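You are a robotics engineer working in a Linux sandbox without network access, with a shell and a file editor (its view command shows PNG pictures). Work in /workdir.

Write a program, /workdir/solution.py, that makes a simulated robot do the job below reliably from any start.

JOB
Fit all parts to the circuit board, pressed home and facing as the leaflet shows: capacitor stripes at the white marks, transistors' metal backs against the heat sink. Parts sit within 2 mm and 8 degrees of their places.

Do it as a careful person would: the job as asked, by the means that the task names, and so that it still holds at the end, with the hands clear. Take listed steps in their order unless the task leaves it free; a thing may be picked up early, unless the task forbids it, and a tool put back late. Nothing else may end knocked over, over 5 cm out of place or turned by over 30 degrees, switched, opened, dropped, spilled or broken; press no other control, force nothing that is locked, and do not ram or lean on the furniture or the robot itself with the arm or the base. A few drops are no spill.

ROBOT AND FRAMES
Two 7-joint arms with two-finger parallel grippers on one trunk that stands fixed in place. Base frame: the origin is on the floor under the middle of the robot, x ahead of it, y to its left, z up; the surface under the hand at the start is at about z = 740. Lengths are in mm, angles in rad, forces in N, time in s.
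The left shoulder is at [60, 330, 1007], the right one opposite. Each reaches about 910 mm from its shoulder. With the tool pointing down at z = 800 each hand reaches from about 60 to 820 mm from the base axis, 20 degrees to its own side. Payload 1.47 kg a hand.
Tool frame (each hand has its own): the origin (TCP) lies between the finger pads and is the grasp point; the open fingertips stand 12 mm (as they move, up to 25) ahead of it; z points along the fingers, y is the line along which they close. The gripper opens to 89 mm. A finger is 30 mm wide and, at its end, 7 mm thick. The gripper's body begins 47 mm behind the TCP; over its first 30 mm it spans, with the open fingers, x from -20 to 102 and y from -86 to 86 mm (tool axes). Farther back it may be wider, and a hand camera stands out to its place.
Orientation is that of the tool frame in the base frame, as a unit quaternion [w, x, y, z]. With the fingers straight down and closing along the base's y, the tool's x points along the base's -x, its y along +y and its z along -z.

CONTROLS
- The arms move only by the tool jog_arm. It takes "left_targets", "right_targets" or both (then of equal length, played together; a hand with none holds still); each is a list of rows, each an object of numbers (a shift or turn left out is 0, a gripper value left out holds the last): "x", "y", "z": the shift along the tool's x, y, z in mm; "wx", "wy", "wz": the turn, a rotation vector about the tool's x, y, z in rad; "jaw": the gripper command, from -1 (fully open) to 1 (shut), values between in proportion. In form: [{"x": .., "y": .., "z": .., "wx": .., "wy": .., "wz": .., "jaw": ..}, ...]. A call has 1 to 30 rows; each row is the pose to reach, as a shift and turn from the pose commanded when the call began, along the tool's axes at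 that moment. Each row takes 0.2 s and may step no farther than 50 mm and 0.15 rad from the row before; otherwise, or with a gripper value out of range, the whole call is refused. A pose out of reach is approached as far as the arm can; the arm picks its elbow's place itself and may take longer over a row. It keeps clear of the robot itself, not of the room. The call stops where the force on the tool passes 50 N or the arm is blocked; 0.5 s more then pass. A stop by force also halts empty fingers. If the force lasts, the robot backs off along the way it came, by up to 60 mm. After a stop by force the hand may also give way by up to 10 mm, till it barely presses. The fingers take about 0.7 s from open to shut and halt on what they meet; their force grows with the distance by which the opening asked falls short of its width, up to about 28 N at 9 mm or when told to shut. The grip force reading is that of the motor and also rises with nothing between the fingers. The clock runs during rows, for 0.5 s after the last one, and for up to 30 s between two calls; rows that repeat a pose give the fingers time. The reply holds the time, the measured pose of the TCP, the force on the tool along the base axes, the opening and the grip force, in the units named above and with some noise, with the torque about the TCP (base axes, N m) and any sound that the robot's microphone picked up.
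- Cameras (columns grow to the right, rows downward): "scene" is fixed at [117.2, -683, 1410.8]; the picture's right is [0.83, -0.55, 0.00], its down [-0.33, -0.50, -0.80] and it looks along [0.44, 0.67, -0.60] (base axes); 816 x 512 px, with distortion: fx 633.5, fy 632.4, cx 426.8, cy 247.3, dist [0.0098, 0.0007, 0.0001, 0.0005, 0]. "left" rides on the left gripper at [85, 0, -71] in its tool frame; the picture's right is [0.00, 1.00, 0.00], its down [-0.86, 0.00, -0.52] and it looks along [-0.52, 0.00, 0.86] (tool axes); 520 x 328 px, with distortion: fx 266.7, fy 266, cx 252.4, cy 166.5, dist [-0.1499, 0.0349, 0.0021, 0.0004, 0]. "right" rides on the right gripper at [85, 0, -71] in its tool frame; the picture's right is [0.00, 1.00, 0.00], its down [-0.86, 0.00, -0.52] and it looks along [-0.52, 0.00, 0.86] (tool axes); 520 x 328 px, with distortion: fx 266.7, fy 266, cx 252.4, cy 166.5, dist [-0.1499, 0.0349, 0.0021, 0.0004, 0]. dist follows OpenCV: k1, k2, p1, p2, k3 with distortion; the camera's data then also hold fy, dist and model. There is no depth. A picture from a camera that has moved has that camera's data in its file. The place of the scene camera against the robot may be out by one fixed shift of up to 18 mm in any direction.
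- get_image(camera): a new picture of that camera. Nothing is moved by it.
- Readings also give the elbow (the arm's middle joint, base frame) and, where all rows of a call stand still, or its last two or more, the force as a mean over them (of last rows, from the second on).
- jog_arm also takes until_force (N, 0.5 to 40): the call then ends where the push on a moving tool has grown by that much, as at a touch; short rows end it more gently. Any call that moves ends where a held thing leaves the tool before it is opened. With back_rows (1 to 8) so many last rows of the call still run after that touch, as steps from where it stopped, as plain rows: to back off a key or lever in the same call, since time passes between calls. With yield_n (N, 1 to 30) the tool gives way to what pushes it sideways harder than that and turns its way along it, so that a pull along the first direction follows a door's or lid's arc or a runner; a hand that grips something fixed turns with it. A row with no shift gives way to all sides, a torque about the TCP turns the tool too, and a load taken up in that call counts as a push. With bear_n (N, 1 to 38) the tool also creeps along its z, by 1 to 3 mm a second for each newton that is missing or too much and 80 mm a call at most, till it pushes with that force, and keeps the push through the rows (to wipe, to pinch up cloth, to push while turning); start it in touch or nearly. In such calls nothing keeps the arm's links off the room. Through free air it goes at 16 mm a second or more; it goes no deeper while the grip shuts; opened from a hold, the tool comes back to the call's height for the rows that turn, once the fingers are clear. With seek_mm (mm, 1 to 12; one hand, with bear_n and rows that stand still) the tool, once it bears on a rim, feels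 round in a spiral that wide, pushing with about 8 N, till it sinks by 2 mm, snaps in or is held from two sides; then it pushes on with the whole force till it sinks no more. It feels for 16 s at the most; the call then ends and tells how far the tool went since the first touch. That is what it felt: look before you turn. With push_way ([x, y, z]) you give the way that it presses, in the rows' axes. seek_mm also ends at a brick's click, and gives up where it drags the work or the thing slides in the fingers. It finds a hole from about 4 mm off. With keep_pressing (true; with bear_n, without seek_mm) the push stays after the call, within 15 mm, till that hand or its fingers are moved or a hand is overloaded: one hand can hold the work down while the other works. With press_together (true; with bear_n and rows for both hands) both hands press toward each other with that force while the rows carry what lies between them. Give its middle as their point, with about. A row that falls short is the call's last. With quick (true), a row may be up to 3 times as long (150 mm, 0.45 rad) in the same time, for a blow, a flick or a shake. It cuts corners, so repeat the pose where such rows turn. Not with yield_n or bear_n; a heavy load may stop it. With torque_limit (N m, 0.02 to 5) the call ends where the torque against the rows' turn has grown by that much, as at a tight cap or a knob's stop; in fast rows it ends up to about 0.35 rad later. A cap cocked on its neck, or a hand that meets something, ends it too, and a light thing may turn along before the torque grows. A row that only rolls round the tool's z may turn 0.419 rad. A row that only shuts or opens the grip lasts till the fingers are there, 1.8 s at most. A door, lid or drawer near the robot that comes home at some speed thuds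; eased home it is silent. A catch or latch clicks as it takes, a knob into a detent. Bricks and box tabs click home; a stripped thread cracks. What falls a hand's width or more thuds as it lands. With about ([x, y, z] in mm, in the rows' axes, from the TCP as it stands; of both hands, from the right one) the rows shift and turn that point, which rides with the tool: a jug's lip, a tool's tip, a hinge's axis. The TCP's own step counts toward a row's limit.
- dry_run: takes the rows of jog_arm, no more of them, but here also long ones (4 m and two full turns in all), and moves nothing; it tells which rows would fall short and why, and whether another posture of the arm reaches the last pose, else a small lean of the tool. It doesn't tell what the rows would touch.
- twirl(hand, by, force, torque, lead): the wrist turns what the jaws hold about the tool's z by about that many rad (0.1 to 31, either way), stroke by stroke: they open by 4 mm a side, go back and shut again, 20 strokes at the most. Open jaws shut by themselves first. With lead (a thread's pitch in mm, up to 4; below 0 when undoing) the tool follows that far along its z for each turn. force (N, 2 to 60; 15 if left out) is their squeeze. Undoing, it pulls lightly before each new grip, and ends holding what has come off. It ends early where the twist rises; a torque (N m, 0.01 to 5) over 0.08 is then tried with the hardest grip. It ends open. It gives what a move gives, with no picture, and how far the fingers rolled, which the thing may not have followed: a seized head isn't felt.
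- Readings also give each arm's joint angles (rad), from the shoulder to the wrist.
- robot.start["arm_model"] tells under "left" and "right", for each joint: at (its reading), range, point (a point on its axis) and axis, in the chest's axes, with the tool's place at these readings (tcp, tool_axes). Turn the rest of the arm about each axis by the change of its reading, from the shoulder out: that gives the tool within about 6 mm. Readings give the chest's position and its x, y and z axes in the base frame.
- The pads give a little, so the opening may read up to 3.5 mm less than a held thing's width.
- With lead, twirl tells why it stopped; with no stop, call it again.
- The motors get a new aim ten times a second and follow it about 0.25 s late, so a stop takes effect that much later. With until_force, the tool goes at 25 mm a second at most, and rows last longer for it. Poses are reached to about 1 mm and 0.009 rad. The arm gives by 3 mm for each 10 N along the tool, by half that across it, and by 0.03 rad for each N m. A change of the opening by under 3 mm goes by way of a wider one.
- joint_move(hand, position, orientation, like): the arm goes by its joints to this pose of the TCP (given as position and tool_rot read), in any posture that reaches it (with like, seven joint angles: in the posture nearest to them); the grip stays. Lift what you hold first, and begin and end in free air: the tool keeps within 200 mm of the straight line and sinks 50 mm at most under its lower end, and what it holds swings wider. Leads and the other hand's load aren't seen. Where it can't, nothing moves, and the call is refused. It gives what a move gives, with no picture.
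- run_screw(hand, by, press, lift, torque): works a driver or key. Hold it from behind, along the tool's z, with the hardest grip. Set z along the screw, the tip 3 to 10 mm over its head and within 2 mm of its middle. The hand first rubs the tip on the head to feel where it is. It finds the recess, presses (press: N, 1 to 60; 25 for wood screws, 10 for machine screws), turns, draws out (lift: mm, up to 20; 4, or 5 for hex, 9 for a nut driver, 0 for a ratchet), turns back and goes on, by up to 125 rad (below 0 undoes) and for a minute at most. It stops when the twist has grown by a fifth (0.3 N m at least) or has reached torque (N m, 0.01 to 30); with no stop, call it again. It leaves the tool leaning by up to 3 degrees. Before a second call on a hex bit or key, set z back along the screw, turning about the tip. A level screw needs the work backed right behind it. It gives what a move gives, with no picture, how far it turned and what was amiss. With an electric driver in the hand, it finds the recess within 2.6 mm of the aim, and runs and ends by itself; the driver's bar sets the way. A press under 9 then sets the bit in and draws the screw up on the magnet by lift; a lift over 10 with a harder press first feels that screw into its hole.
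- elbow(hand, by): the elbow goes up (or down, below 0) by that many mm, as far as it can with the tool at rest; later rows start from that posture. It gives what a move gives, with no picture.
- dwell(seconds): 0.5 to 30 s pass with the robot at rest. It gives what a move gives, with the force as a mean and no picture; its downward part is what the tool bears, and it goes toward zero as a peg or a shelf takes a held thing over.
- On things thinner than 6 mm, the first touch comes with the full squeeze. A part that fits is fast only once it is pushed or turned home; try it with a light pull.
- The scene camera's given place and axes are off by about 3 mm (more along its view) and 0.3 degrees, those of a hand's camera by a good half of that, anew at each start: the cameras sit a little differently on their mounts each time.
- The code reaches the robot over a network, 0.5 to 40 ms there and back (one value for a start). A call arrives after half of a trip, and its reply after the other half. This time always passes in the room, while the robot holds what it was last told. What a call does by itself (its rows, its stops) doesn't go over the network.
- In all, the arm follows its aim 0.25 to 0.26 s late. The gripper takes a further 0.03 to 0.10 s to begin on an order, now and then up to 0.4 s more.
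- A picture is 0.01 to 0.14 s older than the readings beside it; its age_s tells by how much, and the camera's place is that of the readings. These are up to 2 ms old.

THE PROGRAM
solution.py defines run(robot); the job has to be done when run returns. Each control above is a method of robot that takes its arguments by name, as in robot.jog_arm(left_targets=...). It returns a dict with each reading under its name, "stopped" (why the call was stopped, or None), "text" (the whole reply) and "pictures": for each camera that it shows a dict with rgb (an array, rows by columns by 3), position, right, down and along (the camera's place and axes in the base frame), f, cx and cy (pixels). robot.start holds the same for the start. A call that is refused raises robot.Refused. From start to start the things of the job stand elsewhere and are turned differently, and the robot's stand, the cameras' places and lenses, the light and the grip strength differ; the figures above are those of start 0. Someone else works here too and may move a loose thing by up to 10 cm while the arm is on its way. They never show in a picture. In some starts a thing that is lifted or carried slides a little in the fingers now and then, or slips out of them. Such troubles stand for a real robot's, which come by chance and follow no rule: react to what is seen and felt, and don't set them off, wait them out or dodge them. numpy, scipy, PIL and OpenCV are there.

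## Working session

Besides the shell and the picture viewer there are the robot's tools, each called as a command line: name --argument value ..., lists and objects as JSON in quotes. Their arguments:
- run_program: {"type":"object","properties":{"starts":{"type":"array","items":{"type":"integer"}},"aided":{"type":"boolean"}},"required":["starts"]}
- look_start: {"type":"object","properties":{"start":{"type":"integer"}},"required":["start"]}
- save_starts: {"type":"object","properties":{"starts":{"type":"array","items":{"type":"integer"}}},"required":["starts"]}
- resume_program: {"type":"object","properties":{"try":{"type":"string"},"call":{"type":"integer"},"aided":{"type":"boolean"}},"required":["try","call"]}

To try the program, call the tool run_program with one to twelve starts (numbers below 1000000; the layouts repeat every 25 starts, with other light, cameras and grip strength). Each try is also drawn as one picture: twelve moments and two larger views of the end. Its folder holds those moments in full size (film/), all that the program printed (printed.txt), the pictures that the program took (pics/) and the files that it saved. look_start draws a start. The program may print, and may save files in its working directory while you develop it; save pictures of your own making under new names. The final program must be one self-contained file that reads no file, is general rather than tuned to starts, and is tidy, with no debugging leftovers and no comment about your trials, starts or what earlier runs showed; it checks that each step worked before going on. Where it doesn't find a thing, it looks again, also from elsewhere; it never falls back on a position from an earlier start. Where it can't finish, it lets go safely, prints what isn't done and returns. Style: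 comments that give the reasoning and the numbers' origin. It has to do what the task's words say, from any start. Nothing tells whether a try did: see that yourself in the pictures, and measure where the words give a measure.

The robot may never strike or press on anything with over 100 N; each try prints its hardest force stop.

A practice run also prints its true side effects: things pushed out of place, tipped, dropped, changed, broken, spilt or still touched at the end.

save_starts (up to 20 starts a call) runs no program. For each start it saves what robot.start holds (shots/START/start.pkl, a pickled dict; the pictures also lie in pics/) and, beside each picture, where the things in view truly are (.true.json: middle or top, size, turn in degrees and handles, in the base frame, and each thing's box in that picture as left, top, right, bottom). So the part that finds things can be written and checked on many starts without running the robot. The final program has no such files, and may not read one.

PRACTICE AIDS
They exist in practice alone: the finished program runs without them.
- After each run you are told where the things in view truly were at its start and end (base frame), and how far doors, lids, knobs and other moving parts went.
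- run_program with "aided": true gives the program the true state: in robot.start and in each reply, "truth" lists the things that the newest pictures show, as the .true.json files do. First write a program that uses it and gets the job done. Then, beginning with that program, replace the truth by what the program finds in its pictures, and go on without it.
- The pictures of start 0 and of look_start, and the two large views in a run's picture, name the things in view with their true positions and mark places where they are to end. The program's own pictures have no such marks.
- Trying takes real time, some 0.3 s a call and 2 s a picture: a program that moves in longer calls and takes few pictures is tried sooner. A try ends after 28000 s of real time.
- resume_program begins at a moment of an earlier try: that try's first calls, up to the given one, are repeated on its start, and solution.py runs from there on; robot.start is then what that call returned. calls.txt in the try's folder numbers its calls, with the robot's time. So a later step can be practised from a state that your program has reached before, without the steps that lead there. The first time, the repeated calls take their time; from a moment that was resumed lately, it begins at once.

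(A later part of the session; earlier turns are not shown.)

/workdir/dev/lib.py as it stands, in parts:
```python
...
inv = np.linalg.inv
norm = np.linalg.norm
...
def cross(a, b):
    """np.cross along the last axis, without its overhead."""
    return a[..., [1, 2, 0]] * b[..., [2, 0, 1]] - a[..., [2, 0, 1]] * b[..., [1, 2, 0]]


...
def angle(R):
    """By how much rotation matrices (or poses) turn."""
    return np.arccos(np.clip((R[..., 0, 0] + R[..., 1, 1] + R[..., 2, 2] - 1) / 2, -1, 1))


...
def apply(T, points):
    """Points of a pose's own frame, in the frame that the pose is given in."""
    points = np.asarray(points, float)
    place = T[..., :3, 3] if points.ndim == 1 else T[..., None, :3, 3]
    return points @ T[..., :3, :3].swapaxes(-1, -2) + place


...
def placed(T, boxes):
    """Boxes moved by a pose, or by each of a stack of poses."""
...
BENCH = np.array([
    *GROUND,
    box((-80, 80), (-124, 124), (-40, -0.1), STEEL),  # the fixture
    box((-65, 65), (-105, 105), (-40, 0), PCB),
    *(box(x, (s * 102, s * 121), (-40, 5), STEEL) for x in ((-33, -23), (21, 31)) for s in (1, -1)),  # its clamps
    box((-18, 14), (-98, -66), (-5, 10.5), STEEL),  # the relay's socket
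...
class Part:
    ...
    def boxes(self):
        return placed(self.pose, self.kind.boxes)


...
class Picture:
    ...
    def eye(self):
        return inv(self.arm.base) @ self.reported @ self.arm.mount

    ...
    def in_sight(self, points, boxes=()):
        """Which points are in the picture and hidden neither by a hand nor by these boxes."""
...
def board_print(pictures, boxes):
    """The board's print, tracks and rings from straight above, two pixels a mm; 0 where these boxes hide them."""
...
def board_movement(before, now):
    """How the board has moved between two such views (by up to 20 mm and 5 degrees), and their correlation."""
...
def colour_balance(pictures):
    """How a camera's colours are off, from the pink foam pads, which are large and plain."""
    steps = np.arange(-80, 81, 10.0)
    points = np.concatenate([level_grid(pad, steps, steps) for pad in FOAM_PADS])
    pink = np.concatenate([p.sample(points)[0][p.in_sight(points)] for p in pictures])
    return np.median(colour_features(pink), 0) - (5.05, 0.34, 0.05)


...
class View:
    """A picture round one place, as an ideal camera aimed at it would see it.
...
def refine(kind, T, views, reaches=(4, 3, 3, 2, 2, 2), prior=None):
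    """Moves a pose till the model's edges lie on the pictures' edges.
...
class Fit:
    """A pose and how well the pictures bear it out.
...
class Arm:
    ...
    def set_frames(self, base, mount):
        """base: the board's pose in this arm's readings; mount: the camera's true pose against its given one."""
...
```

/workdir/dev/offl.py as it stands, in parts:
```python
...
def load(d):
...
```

View /tmp/o.png

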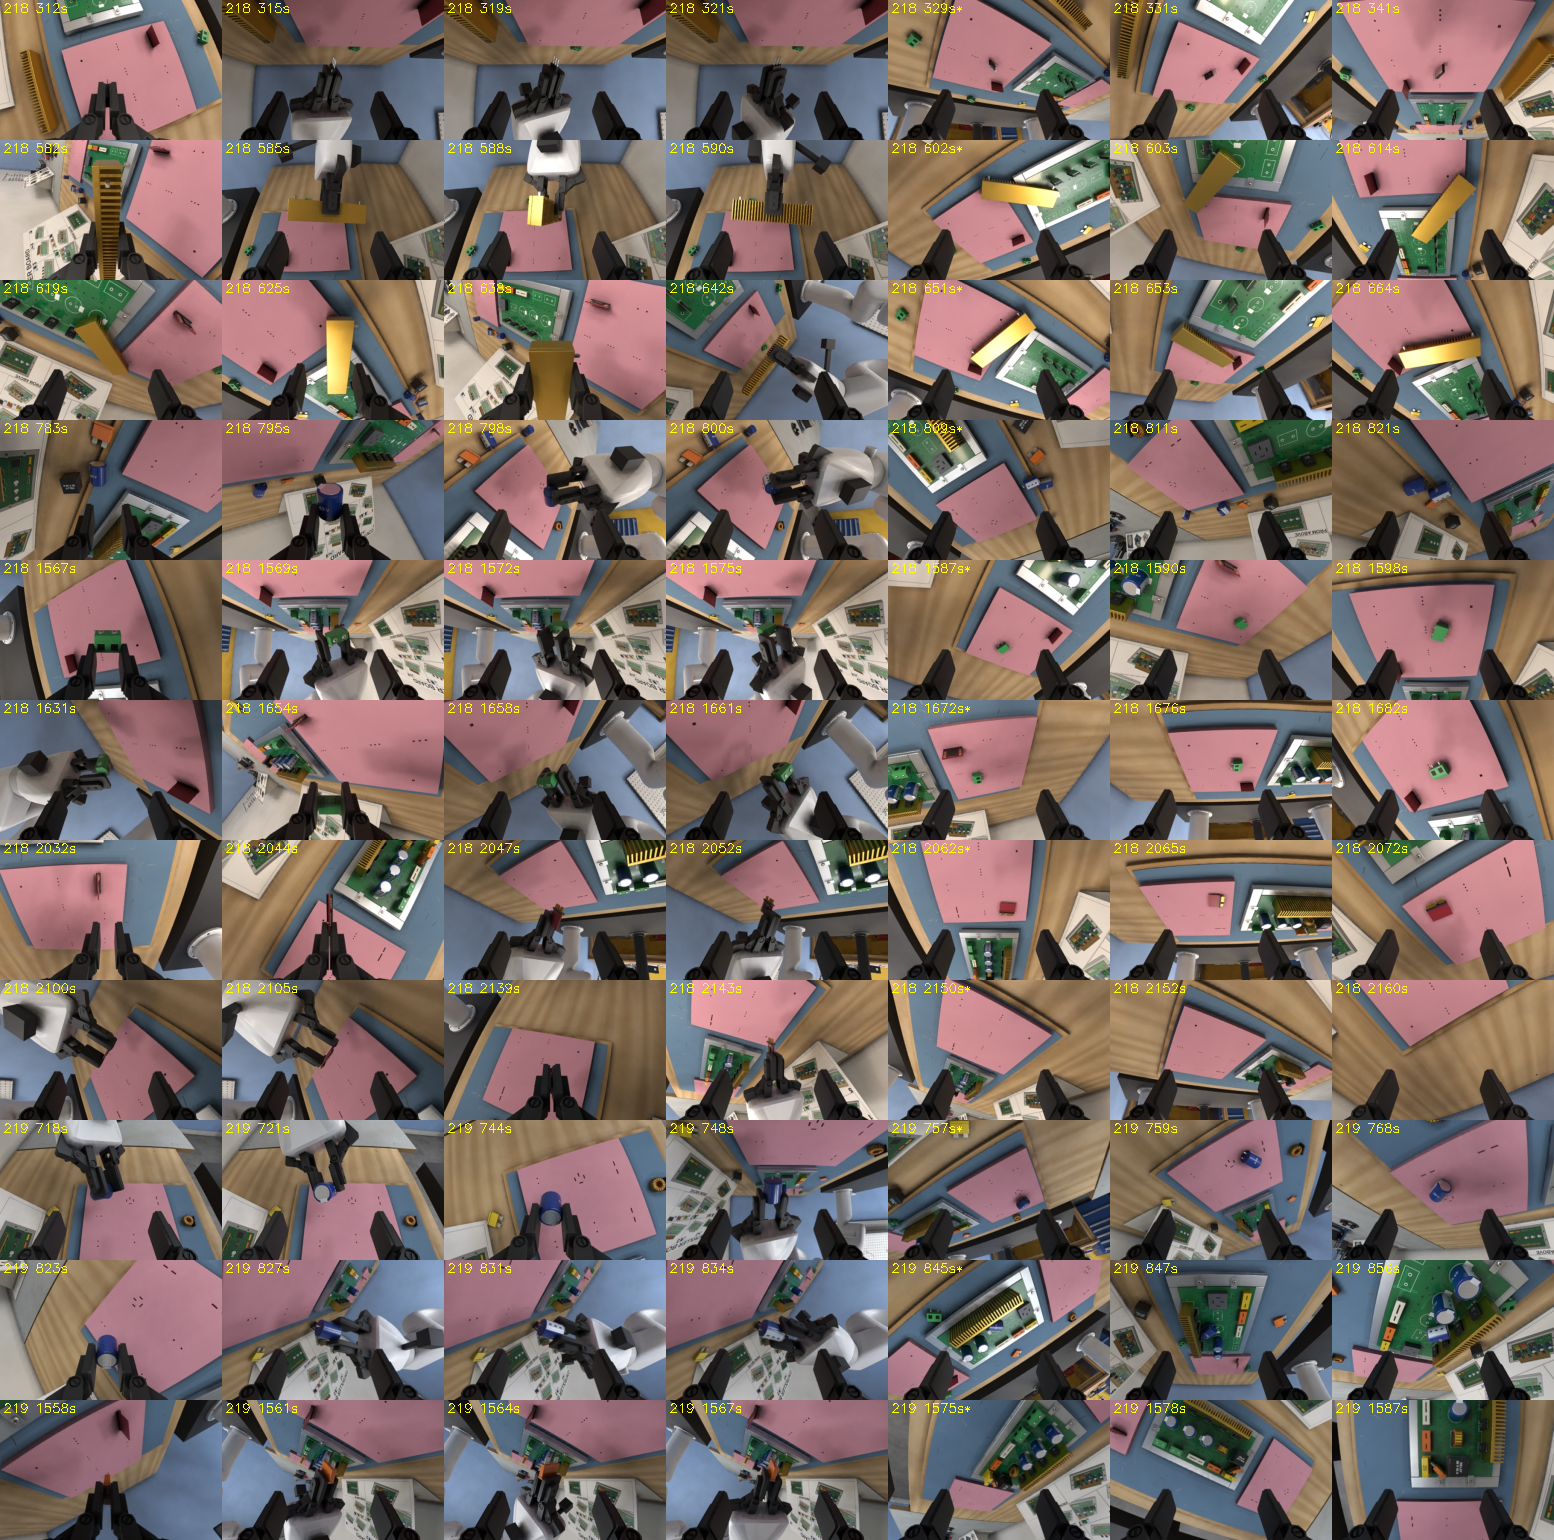

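```bash
cd /workdir; export OMP_NUM_THREADS=1 OPENBLAS_NUM_THREADS=1; cat > dev/m218.py <<'E'
from offl import *
def meet(ps):
    A=sum(np.eye(3)-np.outer(p.eye[:3,2],p.eye[:3,2]) for p in ps); b=sum((np.eye(3)-np.outer(p.eye[:3,2],p.eye[:3,2]))@p.eye[:3,3] for p in ps)
    x=np.linalg.lstsq(A,b,rcond=None)[0]; return x,max(norm(np.cross(x-p.eye[:3,3],p.eye[:3,2])) for p in ps),min(norm(x-p.eye[:3,3]) for p in ps)
cell,pic,gi,f=load('/workdir/runs/036_start218'); P=[pic(i) for i in range(len(gi))]
for a in cell.arms: a.balance=colour_balance([p for p in P[1:29] if p.arm is a])
tr=cell.kinds[0]; homes=[(k,h) for k in cell.kinds for h in k.homes]; B=[a.base for a in cell.arms]
for j,(k,H) in enumerate(homes):
    for a,b in zip(cell.arms,B): a.set_frames(b,a.mount)
    I=[i for i in range(29,len(P)-2) if (r:=meet(P[i:i+3]))[1]<8 and norm(r[0]-apply(H,k.middle))<12]
    if not I or j>9: continue
    i=I[-1]; boxes=lambda but=None:np.concatenate([BENCH]+[placed(h,kk.boxes) for kk,h in homes[:j+1] if h is not but])
    T,v=board_movement(cell.bare_board,board_print(P[i:i+3],boxes()))
    for a in cell.arms: a.set_frames(a.base@T,a.mount)
    ps=[pic(n) for n in range(i,i+3)]; s=''
    for h in tr.homes[:j+1]:
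        m=apply(h,tr.middle); n=sum(bool(p.in_sight(m[None]+4*Z,boxes(h))[0]) for p in ps)
        try: t=Fit(tr,*refine(tr,h,[View(p,m,tr.radius+15,boxes(h)) for p in ps],(3,2,2)))
        except Exception as e: s+=' | -'; continue
        s+=f" | n{n} q{t.quality:.1f} {(apply(t.pose,tr.middle)-m).round(1)} {np.degrees(angle(inv(h)@t.pose)):.0f}"
    print(k.name,round(ps[0].t),T[:2,3],s)
cv2.imwrite('/tmp/o.png',cv2.resize(np.uint8(255*(P[-1].rgb[190:300,140:360,::-1]/255.)**0.55),None,fx=5,fy=5,interpolation=cv2.INTER_CUBIC))
E
python3 dev/m218.py
```

```text
right 5 [445.88 -40.22 770.5 ] -0.02
left 5 [444.37 -38.78 768.75] 0.07
transistor 141 [0. 0.]  | n3 q1.4 [0.3 0.2 0.2] 2
transistor 203 [0. 0.]  | n3 q1.7 [-0.2  0.2 -0.1] 2 | n3 q1.8 [-0.3 -0.1  0.2] 1
transistor 275 [0.5 0. ]  | n3 q1.6 [-0.1  0.3 -0.1] 2 | n3 q1.6 [-0.3 -0.2  0. ] 2 | n3 q1.6 [-0.3 -0.1 -0. ] 2
transistor 551 [-4.5 -2.5]  | n3 q1.8 [-0.2 -0.   0.4] 2 | n3 q1.8 [-0.1 -0.3 -0.1] 3 | n3 q1.5 [-0.  -0.1 -0.1] 2 | n3 q1.5 [ 0.1 -0.2  0.3] 2
heat sink 765 [-4.  -2.5]  | n1 q1.4 [ 1.   0.4 -0.8] 2 | n1 q1.4 [ 1.  -0.6 -1.8] 3 | n1 q1.6 [ 1.1 -1.3 -2.5] 3 | n1 q1.5 [ 1.2 -2.1 -2.6] 3
capacitor 946 [-4.5 -2.5]  | n2 q1.5 [ 0.6  0.2 -0.2] 3 | n2 q1.8 [ 0.6 -0.6 -0. ] 3 | n2 q1.8 [ 0.4 -0.2  0.3] 1 | n2 q1.8 [ 0.6 -0.9 -0.4] 3
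capacitor 1106 [-4.5 -2.5]  | n2 q1.5 [0.  0.4 0.1] 3 | n2 q1.5 [ 0.1 -0.1 -0.1] 3 | n2 q1.5 [-0.1 -0.1  0.2] 2 | n2 q1.4 [ 0.  -0.1  0.2] 3
capacitor 1220 [-4.5 -2.5]  | n3 q1.6 [-0.   0.5  0. ] 4 | n3 q1.4 [-0.   0.   0.1] 3 | n3 q1.4 [ 0.1 -0.1  0.1] 2 | n3 q1.5 [0.3 0.1 0.1] 1
relay 1298 [-4.5 -3. ]  | n2 q1.4 [ 0.9  0.9 -0.7] 2 | n2 q1.5 [ 0.9  0.4 -0.5] 3 | n2 q1.5 [ 0.6  0.4 -0.2] 2 | n2 q1.6 [0.6 0.2 0. ] 4
choke 1408 [-4. -3.]  | n1 q1.5 [0.  0.4 0.1] 3 | n2 q1.4 [-0.1  0.1 -0.1] 3 | n2 q1.4 [-0.2  0.1  0. ] 3 | n2 q1.5 [-0.1  0.3  0.1] 4
```

View /tmp/o.png

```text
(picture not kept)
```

View /tmp/o2.png

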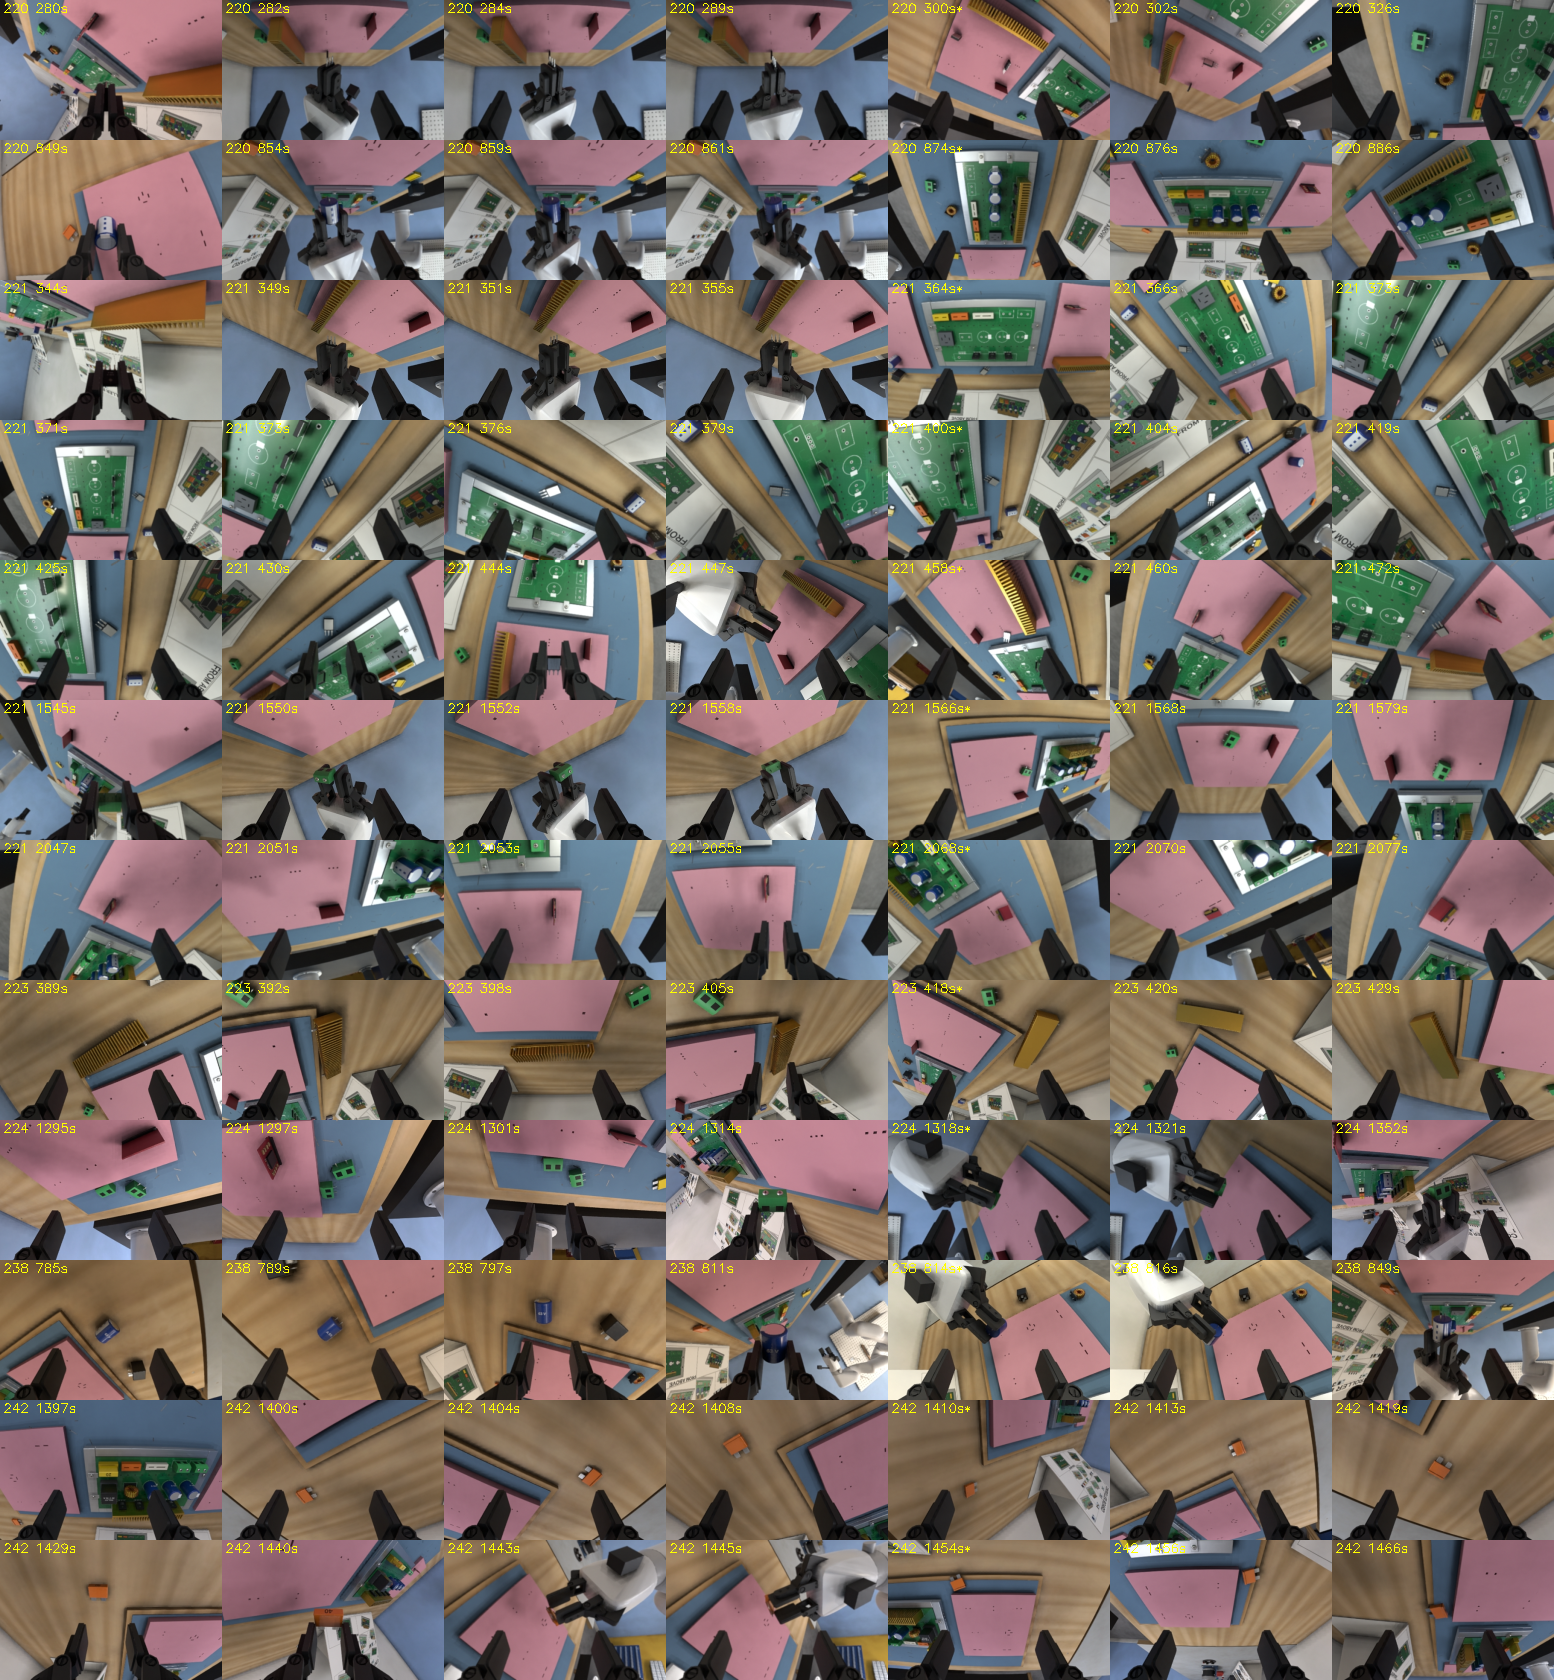

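```bash
cd /workdir; cmp solution.py runs/036_start242/solution.py && echo "identical to the tested file"; grep -n "^import\|^from" solution.py; grep -nE "open\(|truth|imwrite|pickle|imread|np\.load|print\(" solution.py; awk 'length>120' solution.py | wc -l; mkdir -p /tmp/alone && cp solution.py /tmp/alone/ && cd /tmp/alone && python3 -c "import solution; print(solution.run)"
```

```text
identical to the tested file
10:import contextlib
11:import copy
12:import functools
13:import itertools
15:import cv2
16:import numpy as np
17:from scipy.sparse.csgraph import dijkstra
18:from scipy.spatial import KDTree
19:from scipy.spatial.transform import Rotation
639:def board_print(pictures, boxes):
1576:        self.bare_board = board_print(of_board, BENCH)
1587:        T, likeness = board_movement(self.bare_board, board_print(pictures, self.things()))
2467:        print(f"Nothing was fitted: {setback}.")
2482:        print(f"Not fitted: the {kind.name} at {home[:2, 3]} mm from the board's middle; {reason}.")
0
<function run at 0x7fdbce4a6ac0>
```

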